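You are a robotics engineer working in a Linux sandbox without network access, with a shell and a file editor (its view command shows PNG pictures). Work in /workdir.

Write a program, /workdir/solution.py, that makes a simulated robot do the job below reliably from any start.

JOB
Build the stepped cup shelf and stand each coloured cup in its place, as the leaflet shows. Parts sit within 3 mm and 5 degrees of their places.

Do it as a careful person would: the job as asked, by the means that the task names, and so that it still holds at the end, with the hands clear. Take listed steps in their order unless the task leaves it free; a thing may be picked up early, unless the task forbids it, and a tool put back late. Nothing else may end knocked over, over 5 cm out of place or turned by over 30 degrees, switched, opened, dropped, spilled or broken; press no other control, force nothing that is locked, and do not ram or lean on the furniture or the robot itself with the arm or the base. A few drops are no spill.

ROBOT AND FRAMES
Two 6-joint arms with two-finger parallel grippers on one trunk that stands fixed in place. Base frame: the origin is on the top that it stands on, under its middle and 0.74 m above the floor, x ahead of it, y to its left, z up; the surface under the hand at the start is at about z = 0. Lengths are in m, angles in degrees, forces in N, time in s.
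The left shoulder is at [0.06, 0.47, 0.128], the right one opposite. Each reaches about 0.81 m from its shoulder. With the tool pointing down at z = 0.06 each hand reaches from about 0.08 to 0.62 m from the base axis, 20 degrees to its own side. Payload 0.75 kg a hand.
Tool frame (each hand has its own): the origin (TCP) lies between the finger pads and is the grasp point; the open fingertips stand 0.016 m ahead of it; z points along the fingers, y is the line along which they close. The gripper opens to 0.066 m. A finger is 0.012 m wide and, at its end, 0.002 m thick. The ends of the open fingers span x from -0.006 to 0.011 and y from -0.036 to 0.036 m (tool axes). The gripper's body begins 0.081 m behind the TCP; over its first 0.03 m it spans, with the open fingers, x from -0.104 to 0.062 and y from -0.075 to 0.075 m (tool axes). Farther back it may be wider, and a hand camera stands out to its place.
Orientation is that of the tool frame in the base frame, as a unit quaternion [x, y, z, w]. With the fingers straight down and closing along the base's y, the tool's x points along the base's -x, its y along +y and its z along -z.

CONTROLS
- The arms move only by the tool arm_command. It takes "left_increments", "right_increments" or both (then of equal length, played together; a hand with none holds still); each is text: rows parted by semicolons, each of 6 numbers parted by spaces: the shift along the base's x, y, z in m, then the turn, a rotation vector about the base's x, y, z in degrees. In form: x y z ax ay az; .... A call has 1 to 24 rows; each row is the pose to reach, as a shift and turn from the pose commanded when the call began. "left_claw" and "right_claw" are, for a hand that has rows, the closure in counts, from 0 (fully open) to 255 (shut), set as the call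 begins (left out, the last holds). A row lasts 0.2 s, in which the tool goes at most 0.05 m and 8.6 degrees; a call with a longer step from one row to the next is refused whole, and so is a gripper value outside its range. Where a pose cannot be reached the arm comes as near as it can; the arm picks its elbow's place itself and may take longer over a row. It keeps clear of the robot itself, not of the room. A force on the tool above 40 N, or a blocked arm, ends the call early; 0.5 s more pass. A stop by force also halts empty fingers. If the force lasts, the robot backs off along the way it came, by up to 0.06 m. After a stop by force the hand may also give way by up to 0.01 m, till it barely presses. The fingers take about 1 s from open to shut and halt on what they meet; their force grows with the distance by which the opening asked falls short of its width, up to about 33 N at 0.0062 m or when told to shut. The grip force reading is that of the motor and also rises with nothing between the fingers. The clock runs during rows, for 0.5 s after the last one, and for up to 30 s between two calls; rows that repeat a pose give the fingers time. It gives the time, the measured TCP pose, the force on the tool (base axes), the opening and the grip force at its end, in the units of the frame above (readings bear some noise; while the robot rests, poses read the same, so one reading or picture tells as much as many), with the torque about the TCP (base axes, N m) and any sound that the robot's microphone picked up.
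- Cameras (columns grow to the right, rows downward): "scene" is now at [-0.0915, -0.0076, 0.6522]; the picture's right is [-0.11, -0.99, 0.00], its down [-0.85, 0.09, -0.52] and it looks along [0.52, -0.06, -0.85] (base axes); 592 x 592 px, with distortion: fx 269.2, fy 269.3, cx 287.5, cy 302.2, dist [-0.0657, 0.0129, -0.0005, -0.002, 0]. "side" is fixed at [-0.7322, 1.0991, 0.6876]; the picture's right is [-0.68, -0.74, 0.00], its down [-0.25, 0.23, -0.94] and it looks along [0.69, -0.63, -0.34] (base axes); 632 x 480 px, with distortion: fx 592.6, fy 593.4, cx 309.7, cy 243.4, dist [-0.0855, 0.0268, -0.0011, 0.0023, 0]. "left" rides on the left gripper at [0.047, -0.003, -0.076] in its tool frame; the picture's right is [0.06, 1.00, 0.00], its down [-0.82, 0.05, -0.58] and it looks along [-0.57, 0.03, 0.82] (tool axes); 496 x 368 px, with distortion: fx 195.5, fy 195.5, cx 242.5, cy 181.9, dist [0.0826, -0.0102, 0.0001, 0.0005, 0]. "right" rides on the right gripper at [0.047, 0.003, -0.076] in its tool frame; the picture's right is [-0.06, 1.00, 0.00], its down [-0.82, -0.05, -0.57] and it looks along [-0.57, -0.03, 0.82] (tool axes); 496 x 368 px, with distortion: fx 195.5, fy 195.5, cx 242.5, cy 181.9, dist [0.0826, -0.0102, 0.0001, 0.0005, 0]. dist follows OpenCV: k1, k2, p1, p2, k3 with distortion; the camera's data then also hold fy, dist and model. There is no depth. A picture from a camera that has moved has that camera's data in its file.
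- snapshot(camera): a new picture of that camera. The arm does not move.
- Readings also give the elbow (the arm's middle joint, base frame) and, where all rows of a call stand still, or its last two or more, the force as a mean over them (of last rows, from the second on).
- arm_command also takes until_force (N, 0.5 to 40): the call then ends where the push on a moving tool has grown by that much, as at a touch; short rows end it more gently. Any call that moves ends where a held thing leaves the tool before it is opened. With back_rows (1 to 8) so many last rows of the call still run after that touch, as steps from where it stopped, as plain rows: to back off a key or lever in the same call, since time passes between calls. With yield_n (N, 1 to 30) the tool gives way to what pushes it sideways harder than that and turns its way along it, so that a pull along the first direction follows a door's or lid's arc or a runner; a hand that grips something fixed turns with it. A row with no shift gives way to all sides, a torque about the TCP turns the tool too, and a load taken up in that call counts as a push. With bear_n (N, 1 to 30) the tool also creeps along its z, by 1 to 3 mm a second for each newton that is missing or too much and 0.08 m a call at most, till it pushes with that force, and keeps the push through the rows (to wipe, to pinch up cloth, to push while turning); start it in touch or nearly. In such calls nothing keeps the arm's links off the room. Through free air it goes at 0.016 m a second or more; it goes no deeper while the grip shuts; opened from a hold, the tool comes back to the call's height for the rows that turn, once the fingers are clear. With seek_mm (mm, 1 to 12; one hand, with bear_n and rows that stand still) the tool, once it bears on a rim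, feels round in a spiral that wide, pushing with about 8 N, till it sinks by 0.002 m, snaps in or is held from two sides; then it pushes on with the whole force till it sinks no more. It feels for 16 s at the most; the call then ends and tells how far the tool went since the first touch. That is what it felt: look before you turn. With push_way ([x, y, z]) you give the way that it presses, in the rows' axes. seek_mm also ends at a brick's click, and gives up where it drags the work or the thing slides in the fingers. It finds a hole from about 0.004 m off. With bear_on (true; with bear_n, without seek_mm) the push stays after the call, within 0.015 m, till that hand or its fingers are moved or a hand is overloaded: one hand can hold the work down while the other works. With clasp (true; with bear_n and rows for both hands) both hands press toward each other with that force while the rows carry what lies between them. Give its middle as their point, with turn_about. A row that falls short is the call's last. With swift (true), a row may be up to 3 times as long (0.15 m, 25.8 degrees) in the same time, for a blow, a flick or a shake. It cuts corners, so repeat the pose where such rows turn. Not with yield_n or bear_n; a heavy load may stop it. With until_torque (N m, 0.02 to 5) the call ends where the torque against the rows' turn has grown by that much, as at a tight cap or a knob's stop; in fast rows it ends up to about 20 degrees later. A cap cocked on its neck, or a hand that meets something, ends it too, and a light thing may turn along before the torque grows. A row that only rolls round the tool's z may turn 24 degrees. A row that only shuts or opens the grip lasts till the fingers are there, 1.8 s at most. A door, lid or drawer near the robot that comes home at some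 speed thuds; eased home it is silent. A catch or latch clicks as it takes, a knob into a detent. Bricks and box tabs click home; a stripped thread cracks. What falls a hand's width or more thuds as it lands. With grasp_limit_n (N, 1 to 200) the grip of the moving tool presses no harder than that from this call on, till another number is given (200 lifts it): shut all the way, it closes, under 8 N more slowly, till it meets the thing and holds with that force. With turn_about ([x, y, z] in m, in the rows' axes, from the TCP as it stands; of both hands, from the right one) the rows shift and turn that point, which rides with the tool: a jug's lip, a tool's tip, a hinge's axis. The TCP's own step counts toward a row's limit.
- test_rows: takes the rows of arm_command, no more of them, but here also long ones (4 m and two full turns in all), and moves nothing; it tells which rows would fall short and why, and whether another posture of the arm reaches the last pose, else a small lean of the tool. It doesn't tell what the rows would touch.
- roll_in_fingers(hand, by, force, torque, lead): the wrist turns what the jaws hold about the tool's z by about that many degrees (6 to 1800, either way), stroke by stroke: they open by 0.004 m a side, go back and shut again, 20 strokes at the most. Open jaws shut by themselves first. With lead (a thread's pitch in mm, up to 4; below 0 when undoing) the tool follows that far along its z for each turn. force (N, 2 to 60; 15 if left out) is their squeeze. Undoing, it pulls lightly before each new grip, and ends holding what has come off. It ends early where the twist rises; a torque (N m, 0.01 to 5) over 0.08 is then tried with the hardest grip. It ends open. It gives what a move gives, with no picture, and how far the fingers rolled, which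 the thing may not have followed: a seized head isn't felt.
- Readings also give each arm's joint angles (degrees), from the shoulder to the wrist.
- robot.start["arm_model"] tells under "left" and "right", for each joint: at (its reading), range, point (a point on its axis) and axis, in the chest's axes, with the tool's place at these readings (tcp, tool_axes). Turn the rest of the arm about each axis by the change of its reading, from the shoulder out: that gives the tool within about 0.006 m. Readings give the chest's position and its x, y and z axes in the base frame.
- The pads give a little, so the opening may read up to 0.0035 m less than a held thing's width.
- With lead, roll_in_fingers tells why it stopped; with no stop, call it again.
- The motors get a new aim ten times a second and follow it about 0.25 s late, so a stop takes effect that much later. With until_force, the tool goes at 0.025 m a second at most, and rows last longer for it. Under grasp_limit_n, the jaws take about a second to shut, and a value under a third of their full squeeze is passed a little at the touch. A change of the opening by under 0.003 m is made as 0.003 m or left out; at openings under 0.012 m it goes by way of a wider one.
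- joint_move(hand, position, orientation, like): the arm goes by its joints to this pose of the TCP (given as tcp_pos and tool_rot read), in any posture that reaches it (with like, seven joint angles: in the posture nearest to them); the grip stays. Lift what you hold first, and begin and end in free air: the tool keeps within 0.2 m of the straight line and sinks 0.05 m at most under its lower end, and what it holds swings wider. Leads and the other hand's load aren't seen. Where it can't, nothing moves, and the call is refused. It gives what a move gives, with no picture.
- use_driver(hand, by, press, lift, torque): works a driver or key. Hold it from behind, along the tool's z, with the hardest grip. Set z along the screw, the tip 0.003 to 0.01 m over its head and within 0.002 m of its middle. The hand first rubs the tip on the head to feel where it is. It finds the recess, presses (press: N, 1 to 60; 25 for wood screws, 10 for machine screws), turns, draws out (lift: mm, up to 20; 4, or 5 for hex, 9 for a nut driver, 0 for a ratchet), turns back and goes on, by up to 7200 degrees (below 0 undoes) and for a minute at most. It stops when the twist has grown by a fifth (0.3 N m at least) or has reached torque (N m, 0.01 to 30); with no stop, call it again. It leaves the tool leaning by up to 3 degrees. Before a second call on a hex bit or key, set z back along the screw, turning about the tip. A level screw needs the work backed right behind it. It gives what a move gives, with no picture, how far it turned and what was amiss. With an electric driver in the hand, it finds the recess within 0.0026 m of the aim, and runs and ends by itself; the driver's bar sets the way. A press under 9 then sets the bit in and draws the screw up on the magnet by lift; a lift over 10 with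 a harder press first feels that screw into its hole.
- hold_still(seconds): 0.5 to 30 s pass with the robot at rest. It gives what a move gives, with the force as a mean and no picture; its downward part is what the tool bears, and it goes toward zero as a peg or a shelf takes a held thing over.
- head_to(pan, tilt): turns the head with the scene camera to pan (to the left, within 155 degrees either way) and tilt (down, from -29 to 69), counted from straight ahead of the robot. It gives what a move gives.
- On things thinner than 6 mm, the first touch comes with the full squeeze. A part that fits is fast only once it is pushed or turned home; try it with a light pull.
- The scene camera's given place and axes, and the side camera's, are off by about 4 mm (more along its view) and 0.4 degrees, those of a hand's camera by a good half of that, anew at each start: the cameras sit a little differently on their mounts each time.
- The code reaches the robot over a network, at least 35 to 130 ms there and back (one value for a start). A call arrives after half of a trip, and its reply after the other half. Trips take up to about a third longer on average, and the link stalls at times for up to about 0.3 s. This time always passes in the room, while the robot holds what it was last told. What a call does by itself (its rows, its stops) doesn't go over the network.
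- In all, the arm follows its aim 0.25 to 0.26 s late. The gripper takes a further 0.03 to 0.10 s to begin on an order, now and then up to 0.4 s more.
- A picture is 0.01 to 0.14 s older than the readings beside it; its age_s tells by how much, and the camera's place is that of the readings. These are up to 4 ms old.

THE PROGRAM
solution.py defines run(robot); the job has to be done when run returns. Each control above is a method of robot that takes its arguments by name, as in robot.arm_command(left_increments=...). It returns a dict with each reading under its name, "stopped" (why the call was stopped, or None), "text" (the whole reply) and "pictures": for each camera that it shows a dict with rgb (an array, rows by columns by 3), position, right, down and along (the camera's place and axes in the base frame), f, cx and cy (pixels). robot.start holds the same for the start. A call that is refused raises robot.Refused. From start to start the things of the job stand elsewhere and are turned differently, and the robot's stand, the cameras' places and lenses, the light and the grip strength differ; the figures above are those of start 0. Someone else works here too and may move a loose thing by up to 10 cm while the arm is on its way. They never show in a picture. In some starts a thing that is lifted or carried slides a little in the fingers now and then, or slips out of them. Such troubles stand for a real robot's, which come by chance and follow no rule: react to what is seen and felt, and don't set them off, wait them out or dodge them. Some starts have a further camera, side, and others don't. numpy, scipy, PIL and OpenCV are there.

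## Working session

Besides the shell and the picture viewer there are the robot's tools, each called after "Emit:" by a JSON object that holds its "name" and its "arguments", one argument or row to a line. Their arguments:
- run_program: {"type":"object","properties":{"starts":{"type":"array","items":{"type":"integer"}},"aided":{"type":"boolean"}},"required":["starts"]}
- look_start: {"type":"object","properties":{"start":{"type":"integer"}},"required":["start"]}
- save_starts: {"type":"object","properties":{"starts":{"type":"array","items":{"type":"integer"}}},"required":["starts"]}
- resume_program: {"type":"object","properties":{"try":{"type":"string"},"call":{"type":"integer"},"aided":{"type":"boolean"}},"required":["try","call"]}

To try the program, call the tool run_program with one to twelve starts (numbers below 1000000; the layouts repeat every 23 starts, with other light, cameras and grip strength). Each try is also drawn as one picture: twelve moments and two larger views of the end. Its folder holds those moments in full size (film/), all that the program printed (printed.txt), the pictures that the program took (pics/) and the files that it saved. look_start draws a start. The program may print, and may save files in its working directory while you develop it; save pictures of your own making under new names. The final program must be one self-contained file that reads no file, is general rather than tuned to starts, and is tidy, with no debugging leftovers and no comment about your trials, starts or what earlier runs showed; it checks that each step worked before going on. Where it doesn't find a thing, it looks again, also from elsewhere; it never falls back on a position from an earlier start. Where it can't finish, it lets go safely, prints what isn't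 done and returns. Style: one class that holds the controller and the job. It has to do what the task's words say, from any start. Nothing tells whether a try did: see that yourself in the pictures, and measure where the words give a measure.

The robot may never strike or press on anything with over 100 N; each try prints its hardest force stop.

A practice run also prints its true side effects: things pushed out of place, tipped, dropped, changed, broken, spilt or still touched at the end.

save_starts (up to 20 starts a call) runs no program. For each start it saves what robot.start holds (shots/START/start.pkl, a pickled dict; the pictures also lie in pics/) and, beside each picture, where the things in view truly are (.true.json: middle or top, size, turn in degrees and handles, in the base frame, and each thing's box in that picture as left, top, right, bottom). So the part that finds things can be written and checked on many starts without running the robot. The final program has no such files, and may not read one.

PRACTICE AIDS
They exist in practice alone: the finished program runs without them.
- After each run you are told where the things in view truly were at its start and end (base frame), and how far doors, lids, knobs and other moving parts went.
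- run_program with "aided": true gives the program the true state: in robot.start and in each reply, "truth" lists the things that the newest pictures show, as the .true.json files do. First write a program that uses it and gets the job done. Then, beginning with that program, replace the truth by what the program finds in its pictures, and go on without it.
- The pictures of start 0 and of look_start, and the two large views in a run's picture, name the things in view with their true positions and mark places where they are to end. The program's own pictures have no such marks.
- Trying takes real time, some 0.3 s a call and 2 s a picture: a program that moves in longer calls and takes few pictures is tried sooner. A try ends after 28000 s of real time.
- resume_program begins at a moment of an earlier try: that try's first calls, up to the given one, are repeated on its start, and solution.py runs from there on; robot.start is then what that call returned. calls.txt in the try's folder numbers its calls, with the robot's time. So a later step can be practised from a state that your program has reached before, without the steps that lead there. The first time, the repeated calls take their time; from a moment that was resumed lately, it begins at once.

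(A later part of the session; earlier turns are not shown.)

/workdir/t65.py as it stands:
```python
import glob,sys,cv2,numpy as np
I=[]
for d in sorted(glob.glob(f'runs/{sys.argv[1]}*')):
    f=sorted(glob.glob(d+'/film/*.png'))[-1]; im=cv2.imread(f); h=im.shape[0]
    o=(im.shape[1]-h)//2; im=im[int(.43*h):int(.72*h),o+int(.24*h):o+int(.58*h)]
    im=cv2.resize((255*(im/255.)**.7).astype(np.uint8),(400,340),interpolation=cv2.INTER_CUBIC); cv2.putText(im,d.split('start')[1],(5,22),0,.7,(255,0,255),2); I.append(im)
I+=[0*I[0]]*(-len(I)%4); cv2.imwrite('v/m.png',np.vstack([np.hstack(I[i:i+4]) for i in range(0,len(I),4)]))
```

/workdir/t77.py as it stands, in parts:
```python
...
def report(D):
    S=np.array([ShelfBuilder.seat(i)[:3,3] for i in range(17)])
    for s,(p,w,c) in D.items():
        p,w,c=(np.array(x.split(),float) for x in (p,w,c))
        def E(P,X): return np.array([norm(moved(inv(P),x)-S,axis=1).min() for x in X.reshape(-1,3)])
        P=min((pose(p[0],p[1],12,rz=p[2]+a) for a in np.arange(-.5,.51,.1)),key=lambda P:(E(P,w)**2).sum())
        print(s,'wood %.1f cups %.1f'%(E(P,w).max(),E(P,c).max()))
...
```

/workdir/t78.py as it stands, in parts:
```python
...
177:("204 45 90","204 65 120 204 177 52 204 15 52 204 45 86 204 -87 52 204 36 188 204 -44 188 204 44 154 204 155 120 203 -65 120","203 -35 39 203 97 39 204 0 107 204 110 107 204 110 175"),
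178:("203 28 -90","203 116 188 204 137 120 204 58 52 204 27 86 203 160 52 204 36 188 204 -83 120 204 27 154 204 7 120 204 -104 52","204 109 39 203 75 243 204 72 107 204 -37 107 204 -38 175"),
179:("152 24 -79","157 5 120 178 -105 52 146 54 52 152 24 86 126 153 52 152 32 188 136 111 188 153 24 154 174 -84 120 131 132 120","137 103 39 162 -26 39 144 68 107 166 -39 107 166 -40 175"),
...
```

Emit:
{"name": "run_program", "arguments": {
  "starts": [242,243,244,245,246,247,248,249,250,251,252,253]
}}

```text
start 242: the program ran to its end; ended at 1100 s after 588 calls; force stops 0; side effects: none; picture: runs/046_start242/film.png
truly, at the start (base frame, m): shelf plinth middle [0.187, -0.196, 0.012], turned 87.0 degrees; shelf upright middle [0.432, 0.226, 0.044], turned -88.0 degrees; shelf upright middle [0.434, 0.176, 0.044], turned -88.0 degrees; shelf upright middle [0.436, 0.126, 0.044], turned -88.0 degrees; glazed cup middle [0.382, -0.184, 0.015], turned 115.0 degrees; glazed cup middle [0.311, 0.348, 0.015], turned -97.0 degrees; long shelf board middle [0.335, -0.431, 0.018], turned -3.0 degrees; shelf upright middle [0.438, 0.076, 0.044], turned -88.0 degrees; shelf upright middle [0.52, 0.229, 0.044], turned -88.0 degrees; shelf upright middle [0.522, 0.179, 0.044], turned -88.0 degrees; glazed cup middle [0.159, 0.151, 0.015], turned -4.0 degrees; glazed cup middle [0.344, 0.002, 0.015], turned 158.0 degrees; medium shelf board middle [0.217, -0.615, 0.006], turned -4.0 degrees; shelf upright middle [0.524, 0.129, 0.044], turned -88.0 degrees; shelf upright middle [0.525, 0.079, 0.044], turned -88.0 degrees; glazed cup middle [0.264, 0.194, 0.015], turned 21.0 degrees
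truly, at the end (base frame, m): shelf plinth middle [0.161, 0.05, 0.012], turned 89.0 degrees; shelf upright middle [0.16, -0.061, 0.12], turned 89.0 degrees; shelf upright middle [0.162, 0.182, 0.052], turned 89.0 degrees; shelf upright middle [0.16, 0.02, 0.052], turned 89.0 degrees; glazed cup middle [0.16, -0.032, 0.039], turned 146.0 degrees; glazed cup middle [0.161, 0.001, 0.243], turned -52.0 degrees; long shelf board middle [0.161, 0.049, 0.086], turned 89.0 degrees; shelf upright middle [0.159, -0.082, 0.052], turned -91.0 degrees; shelf upright middle [0.161, 0.041, 0.188], turned -91.0 degrees; shelf upright middle [0.162, 0.159, 0.12], turned -90.0 degrees; glazed cup middle [0.16, 0.004, 0.107], turned 54.0 degrees; glazed cup middle [0.161, 0.114, 0.107], turned 156.0 degrees; medium shelf board middle [0.161, 0.049, 0.154], turned 90.0 degrees; shelf upright middle [0.161, 0.069, 0.12], turned -91.0 degrees; shelf upright middle [0.16, -0.039, 0.188], turned -90.0 degrees; glazed cup middle [0.161, 0.114, 0.175], turned 2.0 degrees
The shelf is built, with the cups in their places.

start 243: the program ran to its end; ended at 1226 s after 610 calls; force stops 0; side effects: none; picture: runs/046_start243/film.png
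truly, at the start (base frame, m): shelf plinth middle [0.236, -0.097, 0.012], turned -2.0 degrees; shelf upright middle [0.336, 0.411, 0.044], turned -111.0 degrees; shelf upright middle [0.318, 0.364, 0.044], turned -111.0 degrees; shelf upright middle [0.3, 0.317, 0.044], turned -111.0 degrees; glazed cup middle [0.512, 0.298, 0.015], turned -130.0 degrees; glazed cup middle [0.038, 0.086, 0.015], turned 178.0 degrees; long shelf board middle [0.338, -0.31, 0.018], turned 1.0 degrees; shelf upright middle [0.282, 0.271, 0.044], turned -111.0 degrees; shelf upright middle [0.418, 0.379, 0.044], turned -111.0 degrees; shelf upright middle [0.4, 0.332, 0.044], turned -111.0 degrees; glazed cup middle [0.301, 0.141, 0.015], turned 8.0 degrees; glazed cup middle [0.193, 0.039, 0.015], turned 174.0 degrees; medium shelf board middle [0.452, -0.488, 0.006], turned -102.0 degrees; shelf upright middle [0.382, 0.286, 0.044], turned -111.0 degrees; shelf upright middle [0.364, 0.239, 0.044], turned -111.0 degrees; glazed cup middle [0.043, 0.252, 0.015], turned 179.0 degrees
truly, at the end (base frame, m): shelf plinth middle [0.194, 0.03, 0.012], turned -88.0 degrees; shelf upright middle [0.191, 0.118, 0.188], turned 92.0 degrees; shelf upright middle [0.195, 0.01, 0.12], turned 92.0 degrees; shelf upright middle [0.197, -0.102, 0.052], turned 92.0 degrees; glazed cup middle [0.191, 0.111, 0.039], turned -97.0 degrees; glazed cup middle [0.194, -0.021, 0.039], turned -164.0 degrees; long shelf board middle [0.194, 0.03, 0.086], turned -89.0 degrees; shelf upright middle [0.19, 0.162, 0.052], turned 92.0 degrees; shelf upright middle [0.194, 0.038, 0.188], turned -88.0 degrees; shelf upright middle [0.197, -0.08, 0.12], turned 92.0 degrees; glazed cup middle [0.193, 0.075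, 0.107], turned 11.0 degrees; glazed cup middle [0.196, -0.036, 0.107], turned -169.0 degrees; medium shelf board middle [0.194, 0.03, 0.154], turned -88.0 degrees; shelf upright middle [0.191, 0.14, 0.12], turned 92.0 degrees; shelf upright middle [0.193, 0.06, 0.052], turned 92.0 degrees; glazed cup middle [0.196, -0.035, 0.175], turned -89.0 degrees
The shelf is built, with the cups in their places.

start 244: the program ran to its end; ended at 1240 s after 607 calls; force stops 0; side effects: none; picture: runs/046_start244/film.png
truly, at the start (base frame, m): shelf plinth middle [0.344, 0.023, 0.012], turned -91.0 degrees; shelf upright middle [0.36, 0.374, 0.044], turned -90.0 degrees; shelf upright middle [0.36, 0.324, 0.044], turned -90.0 degrees; shelf upright middle [0.36, 0.274, 0.044], turned -90.0 degrees; glazed cup middle [0.094, 0.293, 0.015], turned -80.0 degrees; glazed cup middle [0.256, 0.221, 0.015], turned -6.0 degrees; long shelf board middle [0.306, -0.223, 0.018], turned -11.0 degrees; shelf upright middle [0.36, 0.224, 0.044], turned -90.0 degrees; shelf upright middle [0.448, 0.373, 0.044], turned -90.0 degrees; shelf upright middle [0.448, 0.323, 0.044], turned -90.0 degrees; glazed cup middle [0.242, 0.464, 0.015], turned 1.0 degrees; glazed cup middle [0.455, 0.074, 0.015], turned -15.0 degrees; medium shelf board middle [0.381, -0.482, 0.006], turned -83.0 degrees; shelf upright middle [0.448, 0.273, 0.044], turned -90.0 degrees; shelf upright middle [0.448, 0.223, 0.044], turned -90.0 degrees; glazed cup middle [0.073, 0.207, 0.015], turned 99.0 degrees
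truly, at the end (base frame, m): shelf plinth middle [0.205, 0.032, 0.012], turned -89.0 degrees; shelf upright middle [0.209, -0.079, 0.12], turned 91.0 degrees; shelf upright middle [0.204, 0.141, 0.12], turned 91.0 degrees; shelf upright middle [0.205, 0.062, 0.052], turned 91.0 degrees; glazed cup middle [0.204, 0.114, 0.039], turned -60.0 degrees; glazed cup middle [0.207, -0.019, 0.039], turned -25.0 degrees; long shelf board middle [0.206, 0.032, 0.086], turned -89.0 degrees; shelf upright middle [0.203, 0.164, 0.052], turned 91.0 degrees; shelf upright middle [0.206, 0.039, 0.188], turned 91.0 degrees; shelf upright middle [0.205, 0.119, 0.188], turned 91.0 degrees; glazed cup middle [0.204, 0.075, 0.107], turned -55.0 degrees; glazed cup middle [0.207, -0.033, 0.107], turned -41.0 degrees; medium shelf board middle [0.206, 0.031, 0.154], turned -89.0 degrees; shelf upright middle [0.207, 0.011, 0.12], turned -89.0 degrees; shelf upright middle [0.209, -0.1, 0.052], turned -89.0 degrees; glazed cup middle [0.208, -0.034, 0.175], turned 43.0 degrees
The shelf is built, with the cups in their places.

start 245: the program ran to its end; ended at 1519 s after 756 calls; force stops 0; side effects: none; picture: runs/046_start245/film.png
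truly, at the start (base frame, m): shelf plinth middle [0.302, 0.041, 0.012], turned 94.0 degrees; shelf upright middle [0.363, 0.438, 0.044], turned -82.0 degrees; shelf upright middle [0.37, 0.389, 0.044], turned -82.0 degrees; shelf upright middle [0.377, 0.339, 0.044], turned -82.0 degrees; glazed cup middle [0.187, 0.292, 0.015], turned -126.0 degrees; glazed cup middle [0.103, 0.303, 0.015], turned 111.0 degrees; long shelf board middle [0.447, -0.272, 0.015], turned -178.0 degrees; shelf upright middle [0.384, 0.29, 0.044], turned -82.0 degrees; shelf upright middle [0.451, 0.45, 0.044], turned -82.0 degrees; shelf upright middle [0.457, 0.401, 0.044], turned -82.0 degrees; glazed cup middle [0.186, -0.041, 0.015], turned -11.0 degrees; glazed cup middle [0.162, 0.031, 0.015], turned -17.0 degrees; medium shelf board middle [0.349, -0.349, 0.018], turned -3.0 degrees; shelf upright middle [0.464, 0.351, 0.044], turned -82.0 degrees; shelf upright middle [0.471, 0.302, 0.044], turned -82.0 degrees; glazed cup middle [0.118, 0.123, 0.015], turned 69.0 degrees
truly, at the end (base frame, m): shelf plinth middle [0.208, 0.051, 0.012], turned 91.0 degrees; shelf upright middle [0.206, 0.161, 0.12], turned 91.0 degrees; shelf upright middle [0.21, -0.059, 0.12], turned 91.0 degrees; shelf upright middle [0.209, 0.021, 0.052], turned 91.0 degrees; glazed cup middle [0.209, -0.03, 0.039], turned -141.0 degrees; glazed cup middle [0.207, 0.102, 0.039], turned 143.0 degrees; long shelf board middle [0.208, 0.051, 0.086], turned 91.0 degrees; shelf upright middle [0.21, -0.081, 0.052], turned 91.0 degrees; shelf upright middle [0.208, 0.043, 0.188], turned 91.0 degrees; shelf upright middle [0.21, -0.037, 0.188], turned 91.0 degrees; glazed cup middle [0.21, 0.006, 0.107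], turned -25.0 degrees; glazed cup middle [0.208, 0.116, 0.107], turned -45.0 degrees; medium shelf board middle [0.208, 0.051, 0.154], turned 91.0 degrees; shelf upright middle [0.208, 0.071, 0.12], turned 91.0 degrees; shelf upright middle [0.206, 0.183, 0.052], turned -89.0 degrees; glazed cup middle [0.207, 0.115, 0.175], turned 164.0 degrees
The shelf is built, with the cups in their places.

start 246: the program ran to its end; ended at 1134 s after 618 calls; force stops 0; side effects: none; picture: runs/046_start246/film.png
truly, at the start (base frame, m): shelf plinth middle [0.22, 0.026, 0.012], turned 103.0 degrees; shelf upright middle [0.419, 0.355, 0.044], turned -84.0 degrees; shelf upright middle [0.425, 0.306, 0.044], turned -84.0 degrees; shelf upright middle [0.43, 0.256, 0.044], turned -84.0 degrees; glazed cup middle [0.45, -0.026, 0.015], turned 44.0 degrees; glazed cup middle [0.305, 0.273, 0.015], turned 155.0 degrees; long shelf board middle [0.257, -0.309, 0.018], turned -5.0 degrees; shelf upright middle [0.436, 0.206, 0.044], turned -84.0 degrees; shelf upright middle [0.507, 0.365, 0.044], turned -84.0 degrees; shelf upright middle [0.512, 0.316, 0.044], turned -84.0 degrees; glazed cup middle [0.204, 0.388, 0.015], turned -66.0 degrees; glazed cup middle [0.35, 0.101, 0.015], turned -13.0 degrees; medium shelf board middle [0.395, -0.544, 0.006], turned 155.0 degrees; shelf upright middle [0.518, 0.266, 0.044], turned -84.0 degrees; shelf upright middle [0.523, 0.216, 0.044], turned -84.0 degrees; glazed cup middle [0.199, 0.271, 0.015], turned -80.0 degrees
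truly, at the end (base frame, m): shelf plinth middle [0.202, 0.045, 0.012], turned 90.0 degrees; shelf upright middle [0.202, 0.065, 0.12], turned 90.0 degrees; shelf upright middle [0.202, 0.177, 0.052], turned -90.0 degrees; shelf upright middle [0.202, 0.015, 0.052], turned -90.0 degrees; glazed cup middle [0.201, -0.035, 0.039], turned 88.0 degrees; glazed cup middle [0.201, 0.095, 0.039], turned 125.0 degrees; long shelf board middle [0.202, 0.045, 0.086], turned 90.0 degrees; shelf upright middle [0.202, -0.087, 0.052], turned -90.0 degrees; shelf upright middle [0.202, 0.037, 0.188], turned -90.0 degrees; shelf upright middle [0.202, -0.043, 0.188], turned -90.0 degrees; glazed cup middle [0.202, 0.0, 0.107], turned -111.0 degrees; glazed cup middle [0.201, 0.11, 0.107], turned -13.0 degrees; medium shelf board middle [0.202, 0.045, 0.154], turned 90.0 degrees; shelf upright middle [0.202, 0.155, 0.12], turned -90.0 degrees; shelf upright middle [0.202, -0.065, 0.12], turned -90.0 degrees; glazed cup middle [0.202, 0.111, 0.175], turned -97.0 degrees
The shelf is built, with the cups in their places.

start 247: the program ran to its end; ended at 1222 s after 605 calls; force stops 0; side effects: none; picture: runs/046_start247/film.png
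truly, at the start (base frame, m): shelf plinth middle [0.292, 0.042, 0.012], turned -86.0 degrees; shelf upright middle [0.411, 0.436, 0.044], turned -94.0 degrees; shelf upright middle [0.408, 0.386, 0.044], turned -94.0 degrees; shelf upright middle [0.405, 0.336, 0.044], turned -94.0 degrees; glazed cup middle [0.158, 0.131, 0.015], turned -165.0 degrees; glazed cup middle [0.371, 0.529, 0.015], turned -140.0 degrees; long shelf board middle [0.366, -0.266, 0.018], turned 12.0 degrees; shelf upright middle [0.402, 0.286, 0.044], turned -94.0 degrees; shelf upright middle [0.499, 0.43, 0.044], turned -94.0 degrees; shelf upright middle [0.496, 0.381, 0.044], turned -94.0 degrees; glazed cup middle [0.197, 0.359, 0.015], turned -169.0 degrees; glazed cup middle [0.304, 0.334, 0.015], turned 31.0 degrees; medium shelf board middle [0.349, -0.412, 0.016], turned -139.0 degrees; shelf upright middle [0.493, 0.331, 0.044], turned -94.0 degrees; shelf upright middle [0.489, 0.281, 0.044], turned -94.0 degrees; glazed cup middle [0.222, 0.283, 0.015], turned 31.0 degrees
truly, at the end (base frame, m): shelf plinth middle [0.203, 0.028, 0.012], turned -90.0 degrees; shelf upright middle [0.202, 0.117, 0.188], turned -90.0 degrees; shelf upright middle [0.202, 0.139, 0.12], turned -90.0 degrees; shelf upright middle [0.203, 0.058, 0.052], turned -90.0 degrees; glazed cup middle [0.202, 0.11, 0.039], turned -167.0 degrees; glazed cup middle [0.202, 0.078, 0.243], turned 131.0 degrees; long shelf board middle [0.202, 0.029, 0.086], turned -90.0 degrees; shelf upright middle [0.203, 0.16, 0.052], turned -90.0 degrees; shelf upright middle [0.202, 0.037, 0.188], turned 90.0 degrees; shelf upright middle [0.202, -0.081, 0.12], turned -90.0 degrees; glazed cup middle [0.202, 0.074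, 0.107], turned 162.0 degrees; glazed cup middle [0.202, -0.036, 0.107], turned 16.0 degrees; medium shelf board middle [0.202, 0.029, 0.154], turned -90.0 degrees; shelf upright middle [0.202, 0.009, 0.12], turned -90.0 degrees; shelf upright middle [0.202, -0.104, 0.052], turned -90.0 degrees; glazed cup middle [0.202, -0.035, 0.175], turned -89.0 degrees
The shelf is built, with the cups in their places.

start 248: the program ran to its end; ended at 1240 s after 589 calls; force stops 0; side effects: none; picture: runs/046_start248/film.png
truly, at the start (base frame, m): shelf plinth middle [0.245, -0.153, 0.012], turned 3.0 degrees; shelf upright middle [0.401, 0.324, 0.044], turned -89.0 degrees; shelf upright middle [0.402, 0.274, 0.044], turned -89.0 degrees; shelf upright middle [0.403, 0.224, 0.044], turned -89.0 degrees; glazed cup middle [0.27, 0.442, 0.015], turned 124.0 degrees; glazed cup middle [0.188, 0.09, 0.015], turned 133.0 degrees; long shelf board middle [0.365, -0.408, 0.018], turned 2.0 degrees; shelf upright middle [0.404, 0.174, 0.044], turned -89.0 degrees; shelf upright middle [0.489, 0.326, 0.044], turned -89.0 degrees; shelf upright middle [0.49, 0.276, 0.044], turned -89.0 degrees; glazed cup middle [0.281, 0.069, 0.015], turned -30.0 degrees; glazed cup middle [0.345, -0.036, 0.015], turned -116.0 degrees; medium shelf board middle [0.314, -0.518, 0.017], turned -6.0 degrees; shelf upright middle [0.491, 0.226, 0.044], turned -89.0 degrees; shelf upright middle [0.491, 0.176, 0.044], turned -89.0 degrees; glazed cup middle [0.446, 0.448, 0.015], turned -45.0 degrees
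truly, at the end (base frame, m): shelf plinth middle [0.156, 0.028, 0.012], turned -90.0 degrees; shelf upright middle [0.156, 0.007, 0.12], turned 90.0 degrees; shelf upright middle [0.157, -0.105, 0.052], turned -90.0 degrees; shelf upright middle [0.156, 0.057, 0.052], turned -90.0 degrees; glazed cup middle [0.156, 0.109, 0.039], turned 66.0 degrees; glazed cup middle [0.156, -0.023, 0.039], turned 42.0 degrees; long shelf board middle [0.156, 0.027, 0.086], turned -90.0 degrees; shelf upright middle [0.156, 0.159, 0.052], turned 90.0 degrees; shelf upright middle [0.156, 0.035, 0.188], turned -90.0 degrees; shelf upright middle [0.156, 0.115, 0.188], turned -90.0 degrees; glazed cup middle [0.157, 0.072, 0.107], turned -89.0 degrees; glazed cup middle [0.157, -0.037, 0.107], turned 154.0 degrees; medium shelf board middle [0.156, 0.027, 0.154], turned -90.0 degrees; shelf upright middle [0.156, -0.083, 0.12], turned -90.0 degrees; shelf upright middle [0.156, 0.137, 0.12], turned -90.0 degrees; glazed cup middle [0.157, -0.038, 0.175], turned -61.0 degrees
The shelf is built, with the cups in their places.

start 249: the program ran to its end; ended at 1162 s after 756 calls; force stops 0; side effects: none; picture: runs/046_start249/film.png
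truly, at the start (base frame, m): shelf plinth middle [0.33, -0.02, 0.012], turned 180.0 degrees; shelf upright middle [0.366, 0.435, 0.044], turned -91.0 degrees; shelf upright middle [0.365, 0.385, 0.044], turned -91.0 degrees; shelf upright middle [0.364, 0.335, 0.044], turned -91.0 degrees; glazed cup middle [0.624, 0.342, 0.015], turned -134.0 degrees; glazed cup middle [0.329, 0.544, 0.015], turned 66.0 degrees; long shelf board middle [0.251, -0.25, 0.018], turned 5.0 degrees; shelf upright middle [0.363, 0.285, 0.044], turned -91.0 degrees; shelf upright middle [0.454, 0.433, 0.044], turned -91.0 degrees; shelf upright middle [0.453, 0.383, 0.044], turned -91.0 degrees; glazed cup middle [0.421, 0.106, 0.015], turned 48.0 degrees; glazed cup middle [0.253, 0.093, 0.015], turned -39.0 degrees; medium shelf board middle [0.51, -0.409, 0.006], turned 180.0 degrees; shelf upright middle [0.452, 0.333, 0.044], turned -91.0 degrees; shelf upright middle [0.451, 0.283, 0.044], turned -91.0 degrees; glazed cup middle [0.216, 0.353, 0.015], turned 180.0 degrees
truly, at the end (base frame, m): shelf plinth middle [0.205, 0.052, 0.012], turned 89.0 degrees; shelf upright middle [0.204, -0.036, 0.188], turned -91.0 degrees; shelf upright middle [0.204, -0.059, 0.12], turned 89.0 degrees; shelf upright middle [0.205, 0.021, 0.052], turned -91.0 degrees; glazed cup middle [0.203, -0.029, 0.039], turned 166.0 degrees; glazed cup middle [0.204, 0.005, 0.243], turned 35.0 degrees; long shelf board middle [0.205, 0.051, 0.086], turned 89.0 degrees; shelf upright middle [0.204, -0.081, 0.052], turned -91.0 degrees; shelf upright middle [0.205, 0.044, 0.188], turned 89.0 degrees; shelf upright middle [0.207, 0.161, 0.12], turned 89.0 degrees; glazed cup middle [0.204, 0.006, 0.107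], turned 19.0 degrees; glazed cup middle [0.206, 0.116, 0.107], turned -72.0 degrees; medium shelf board middle [0.206, 0.052, 0.154], turned 89.0 degrees; shelf upright middle [0.206, 0.071, 0.12], turned 89.0 degrees; shelf upright middle [0.206, 0.183, 0.052], turned 89.0 degrees; glazed cup middle [0.206, 0.117, 0.175], turned 150.0 degrees
The shelf is built, with the cups in their places.

start 250: the program ran to its end; ended at 1230 s after 617 calls; force stops 0; side effects: none; picture: runs/046_start250/film.png
truly, at the start (base frame, m): shelf plinth middle [0.352, -0.029, 0.012], turned -90.0 degrees; shelf upright middle [0.396, 0.325, 0.044], turned -90.0 degrees; shelf upright middle [0.396, 0.275, 0.044], turned -90.0 degrees; shelf upright middle [0.396, 0.225, 0.044], turned -90.0 degrees; glazed cup middle [0.254, 0.026, 0.015], turned 89.0 degrees; glazed cup middle [0.293, 0.413, 0.015], turned 130.0 degrees; long shelf board middle [0.19, -0.179, 0.006], turned 85.0 degrees; shelf upright middle [0.396, 0.175, 0.044], turned -90.0 degrees; shelf upright middle [0.484, 0.325, 0.044], turned -90.0 degrees; shelf upright middle [0.484, 0.275, 0.044], turned -90.0 degrees; glazed cup middle [0.188, 0.02, 0.015], turned 1.0 degrees; glazed cup middle [0.444, 0.066, 0.015], turned -81.0 degrees; medium shelf board middle [0.482, -0.492, 0.006], turned -135.0 degrees; shelf upright middle [0.484, 0.225, 0.044], turned -90.0 degrees; shelf upright middle [0.484, 0.175, 0.044], turned -90.0 degrees; glazed cup middle [0.133, 0.308, 0.015], turned -7.0 degrees
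truly, at the end (base frame, m): shelf plinth middle [0.2, 0.031, 0.012], turned -91.0 degrees; shelf upright middle [0.199, -0.079, 0.12], turned 89.0 degrees; shelf upright middle [0.198, -0.101, 0.052], turned 89.0 degrees; shelf upright middle [0.2, 0.061, 0.052], turned 89.0 degrees; glazed cup middle [0.2, 0.112, 0.039], turned 59.0 degrees; glazed cup middle [0.201, 0.08, 0.243], turned 69.0 degrees; long shelf board middle [0.2, 0.031, 0.086], turned -91.0 degrees; shelf upright middle [0.201, 0.163, 0.052], turned -91.0 degrees; shelf upright middle [0.201, 0.039, 0.188], turned -91.0 degrees; shelf upright middle [0.202, 0.119, 0.188], turned -91.0 degrees; glazed cup middle [0.201, 0.076, 0.107], turned -1.0 degrees; glazed cup middle [0.199, -0.035, 0.107], turned -97.0 degrees; medium shelf board middle [0.201, 0.031, 0.154], turned -91.0 degrees; shelf upright middle [0.2, 0.011, 0.12], turned -91.0 degrees; shelf upright middle [0.202, 0.141, 0.12], turned -91.0 degrees; glazed cup middle [0.199, -0.034, 0.175], turned -128.0 degrees
The shelf is built, with the cups in their places.

start 251: the program ran to its end; ended at 1224 s after 719 calls; force stops 0; side effects: none; picture: runs/046_start251/film.png
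truly, at the start (base frame, m): shelf plinth middle [0.348, 0.069, 0.012], turned -90.0 degrees; shelf upright middle [0.42, 0.445, 0.044], turned -92.0 degrees; shelf upright middle [0.419, 0.395, 0.044], turned -92.0 degrees; shelf upright middle [0.417, 0.345, 0.044], turned -92.0 degrees; glazed cup middle [0.282, 0.386, 0.015], turned 133.0 degrees; glazed cup middle [0.204, 0.31, 0.015], turned -62.0 degrees; long shelf board middle [0.408, -0.254, 0.018], turned -4.0 degrees; shelf upright middle [0.416, 0.295, 0.044], turned -92.0 degrees; shelf upright middle [0.508, 0.442, 0.044], turned -92.0 degrees; shelf upright middle [0.506, 0.392, 0.044], turned -92.0 degrees; glazed cup middle [0.211, 0.553, 0.015], turned 115.0 degrees; glazed cup middle [0.458, -0.058, 0.015], turned 100.0 degrees; medium shelf board middle [0.52, -0.441, 0.006], turned -11.0 degrees; shelf upright middle [0.505, 0.342, 0.044], turned -92.0 degrees; shelf upright middle [0.504, 0.292, 0.044], turned -92.0 degrees; glazed cup middle [0.273, 0.296, 0.015], turned 92.0 degrees
truly, at the end (base frame, m): shelf plinth middle [0.21, 0.029, 0.012], turned -95.0 degrees; shelf upright middle [0.2, -0.081, 0.12], turned 85.0 degrees; shelf upright middle [0.219, 0.138, 0.12], turned -95.0 degrees; shelf upright middle [0.212, 0.058, 0.052], turned 85.0 degrees; glazed cup middle [0.216, 0.109, 0.039], turned 81.0 degrees; glazed cup middle [0.213, 0.076, 0.243], turned -83.0 degrees; long shelf board middle [0.21, 0.028, 0.086], turned -95.0 degrees; shelf upright middle [0.221, 0.16, 0.052], turned -95.0 degrees; shelf upright middle [0.21, 0.036, 0.188], turned -95.0 degrees; shelf upright middle [0.217, 0.116, 0.188], turned -95.0 degrees; glazed cup middle [0.213, 0.073, 0.107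], turned 21.0 degrees; glazed cup middle [0.203, -0.037, 0.107], turned 127.0 degrees; medium shelf board middle [0.21, 0.028, 0.154], turned -95.0 degrees; shelf upright middle [0.208, 0.008, 0.12], turned -95.0 degrees; shelf upright middle [0.198, -0.103, 0.052], turned -95.0 degrees; glazed cup middle [0.205, -0.036, 0.175], turned 147.0 degrees
The shelf is built, with the cups in their places.

start 252: the program ran to its end; ended at 1273 s after 609 calls; force stops 0; side effects: none; picture: runs/046_start252/film.png
truly, at the start (base frame, m): shelf plinth middle [0.351, -0.121, 0.012], turned -91.0 degrees; shelf upright middle [0.396, 0.225, 0.044], turned -90.0 degrees; shelf upright middle [0.396, 0.175, 0.044], turned -90.0 degrees; shelf upright middle [0.396, 0.125, 0.044], turned -90.0 degrees; glazed cup middle [0.197, 0.326, 0.015], turned 48.0 degrees; glazed cup middle [0.41, 0.335, 0.015], turned -46.0 degrees; long shelf board middle [0.223, -0.24, 0.006], turned 97.0 degrees; shelf upright middle [0.396, 0.075, 0.044], turned -90.0 degrees; shelf upright middle [0.484, 0.225, 0.044], turned -90.0 degrees; shelf upright middle [0.484, 0.175, 0.044], turned -90.0 degrees; glazed cup middle [0.168, -0.045, 0.015], turned 25.0 degrees; glazed cup middle [0.224, 0.073, 0.015], turned 17.0 degrees; medium shelf board middle [0.459, -0.586, 0.006], turned 89.0 degrees; shelf upright middle [0.484, 0.125, 0.044], turned -90.0 degrees; shelf upright middle [0.484, 0.075, 0.044], turned -90.0 degrees; glazed cup middle [0.275, 0.17, 0.015], turned -101.0 degrees
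truly, at the end (base frame, m): shelf plinth middle [0.188, 0.028, 0.012], turned -85.0 degrees; shelf upright middle [0.179, 0.137, 0.12], turned 95.0 degrees; shelf upright middle [0.2, -0.104, 0.052], turned -85.0 degrees; shelf upright middle [0.186, 0.057, 0.052], turned -85.0 degrees; glazed cup middle [0.181, 0.109, 0.039], turned 22.0 degrees; glazed cup middle [0.185, 0.076, 0.243], turned -41.0 degrees; long shelf board middle [0.189, 0.027, 0.086], turned -85.0 degrees; shelf upright middle [0.177, 0.159, 0.052], turned 95.0 degrees; shelf upright middle [0.189, 0.035, 0.188], turned -85.0 degrees; shelf upright middle [0.181, 0.115, 0.188], turned -85.0 degrees; glazed cup middle [0.185, 0.072, 0.107], turned 105.0 degrees; glazed cup middle [0.194, -0.037, 0.107], turned 95.0 degrees; medium shelf board middle [0.189, 0.027, 0.154], turned -85.0 degrees; shelf upright middle [0.199, -0.083, 0.12], turned -85.0 degrees; shelf upright middle [0.191, 0.007, 0.12], turned -85.0 degrees; glazed cup middle [0.195, -0.036, 0.175], turned 24.0 degrees
The shelf is built, with the cups in their places.

start 253: the program ran to its end; ended at 1177 s after 546 calls; force stops 0; side effects: none; picture: runs/046_start253/film.png
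truly, at the start (base frame, m): shelf plinth middle [0.257, -0.046, 0.012], turned 2.0 degrees; shelf upright middle [0.423, 0.333, 0.044], turned -93.0 degrees; shelf upright middle [0.42, 0.283, 0.044], turned -93.0 degrees; shelf upright middle [0.417, 0.234, 0.044], turned -93.0 degrees; glazed cup middle [0.085, 0.06, 0.015], turned -143.0 degrees; glazed cup middle [0.319, 0.189, 0.015], turned -2.0 degrees; long shelf board middle [0.399, -0.362, 0.018], turned -4.0 degrees; shelf upright middle [0.414, 0.184, 0.044], turned -93.0 degrees; shelf upright middle [0.511, 0.328, 0.044], turned -93.0 degrees; shelf upright middle [0.508, 0.278, 0.044], turned -93.0 degrees; glazed cup middle [0.333, 0.375, 0.015], turned -89.0 degrees; glazed cup middle [0.291, 0.102, 0.015], turned -134.0 degrees; medium shelf board middle [0.409, -0.549, 0.013], turned 109.0 degrees; shelf upright middle [0.505, 0.228, 0.044], turned -93.0 degrees; shelf upright middle [0.502, 0.178, 0.044], turned -93.0 degrees; glazed cup middle [0.13, 0.292, 0.015], turned -81.0 degrees
truly, at the end (base frame, m): shelf plinth middle [0.203, 0.029, 0.012], turned -91.0 degrees; shelf upright middle [0.201, -0.082, 0.12], turned 89.0 degrees; shelf upright middle [0.206, 0.138, 0.12], turned -91.0 degrees; shelf upright middle [0.204, 0.059, 0.052], turned 89.0 degrees; glazed cup middle [0.205, 0.111, 0.039], turned -114.0 degrees; glazed cup middle [0.205, 0.077, 0.243], turned -19.0 degrees; long shelf board middle [0.203, 0.028, 0.086], turned -91.0 degrees; shelf upright middle [0.206, 0.161, 0.052], turned -91.0 degrees; shelf upright middle [0.204, 0.037, 0.188], turned -91.0 degrees; shelf upright middle [0.206, 0.117, 0.188], turned -91.0 degrees; glazed cup middle [0.204, 0.073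, 0.107], turned -135.0 degrees; glazed cup middle [0.203, -0.037, 0.107], turned -136.0 degrees; medium shelf board middle [0.204, 0.029, 0.154], turned -91.0 degrees; shelf upright middle [0.203, 0.008, 0.12], turned -91.0 degrees; shelf upright middle [0.201, -0.103, 0.052], turned -91.0 degrees; glazed cup middle [0.202, -0.036, 0.175], turned 22.0 degrees
The shelf is built, with the cups in their places.
```

```bash
cd /workdir && cat > t95.py <<'E'
from t77 import *
D={242:("161 50 89","160 -61 120 162 182 52 160 20 52 161 49 86 159 -82 52 161 41 188 162 159 120 161 49 154 161 69 120 160 -39 188","160 -32 39 161 1 243 160 4 107 161 114 107 161 114 175"),
243:("194 30 -88","191 118 188 195 10 120 197 -102 52 194 30 86 190 162 52 194 38 188 197 -80 120 194 30 154 191 140 120 193 60 52","191 111 39 194 -21 39 193 75 107 196 -36 107 196 -35 175"),
244:("205 32 -89","209 -79 120 204 141 120 205 62 52 206 32 86 203 164 52 206 39 188 205 119 188 206 31 154 207 11 120 209 -100 52","204 114 39 207 -19 39 204 75 107 207 -33 107 208 -34 175"),
245:("208 51 91","206 161 120 210 -59 120 209 21 52 208 51 86 210 -81 52 208 43 188 210 -37 188 208 51 154 208 71 120 206 183 52","209 -30 39 207 102 39 210 6 107 208 116 107 207 115 175"),
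246:("202 45 90","202 65 120 202 177 52 202 15 52 202 45 86 202 -87 52 202 37 188 202 -43 188 202 45 154 202 155 120 202 -65 120","201 -35 39 201 95 39 202 0 107 201 110 107 202 111 175"),
247:("203 28 -90","202 117 188 202 139 120 203 58 52 202 29 86 203 160 52 202 37 188 202 -81 120 202 29 154 202 9 120 202 -104 52","202 110 39 202 78 243 202 74 107 202 -36 107 202 -35 175"),
248:("156 28 -90","156 7 120 157 -105 52 156 57 52 156 27 86 156 159 52 156 35 188 156 115 188 156 27 154 156 -83 120 156 137 120","156 109 39 156 -23 39 157 72 107 157 -37 107 157 -38 175"),
249:("205 52 89","204 -36 188 204 -59 120 205 21 52 205 51 86 204 -81 52 205 44 188 207 161 120 206 52 154 206 71 120 206 183 52","203 -29 39 204 5 243 204 6 107 206 116 107 206 117 175"),
250:("200 31 -91","199 -79 120 198 -101 52 200 61 52 200 31 86 201 163 52 201 39 188 202 119 188 201 31 154 200 11 120 202 141 120","200 112 39 201 80 243 201 76 107 199 -35 107 199 -34 175"),
251:("210 29 -95","200 -81 120 219 138 120 212 58 52 210 28 86 221 160 52 210 36 188 217 116 188 210 28 154 208 8 120 198 -103 52","216 109 39 213 76 243 213 73 107 203 -37 107 205 -36 175"),
252:("188 28 -85","179 137 120 200 -104 52 186 57 52 189 27 86 177 159 52 189 35 188 181 115 188 189 27 154 199 -83 120 191 7 120","181 109 39 185 76 243 185 72 107 194 -37 107 195 -36 175"),
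253:("203 29 -91","201 -82 120 206 138 120 204 59 52 203 28 86 206 161 52 204 37 188 206 117 188 204 29 154 203 8 120 201 -103 52","205 111 39 205 77 243 204 73 107 203 -37 107 202 -36 175")}
report(D)
E
python3 t95.py; python3 t65.py 046; grep -c joint_move runs/046*/calls.txt; cat /tmp/o0.txt /tmp/o1.txt | wc -l; grep -hE "FAIL|LOOP|HIT|nosurvey|Error" /tmp/o?.txt
```

```text
242 wood 1.0 cups 1.2
243 wood 0.7 cups 1.5
244 wood 2.1 cups 2.0
245 wood 0.5 cups 1.3
246 wood 0.0 cups 1.4
247 wood 1.4 cups 2.3
248 wood 1.3 cups 1.5
249 wood 1.3 cups 1.2
250 wood 1.0 cups 1.2
251 wood 1.2 cups 1.9
252 wood 2.0 cups 1.6
253 wood 1.1 cups 1.8
runs/046_start242/calls.txt:0
runs/046_start243/calls.txt:0
runs/046_start244/calls.txt:0
runs/046_start245/calls.txt:0
runs/046_start246/calls.txt:0
runs/046_start247/calls.txt:0
runs/046_start248/calls.txt:0
runs/046_start249/calls.txt:0
runs/046_start250/calls.txt:0
runs/046_start251/calls.txt:0
runs/046_start252/calls.txt:0
runs/046_start253/calls.txt:0
132
032_start151 nosurvey the white part is nowhere to be seen
```

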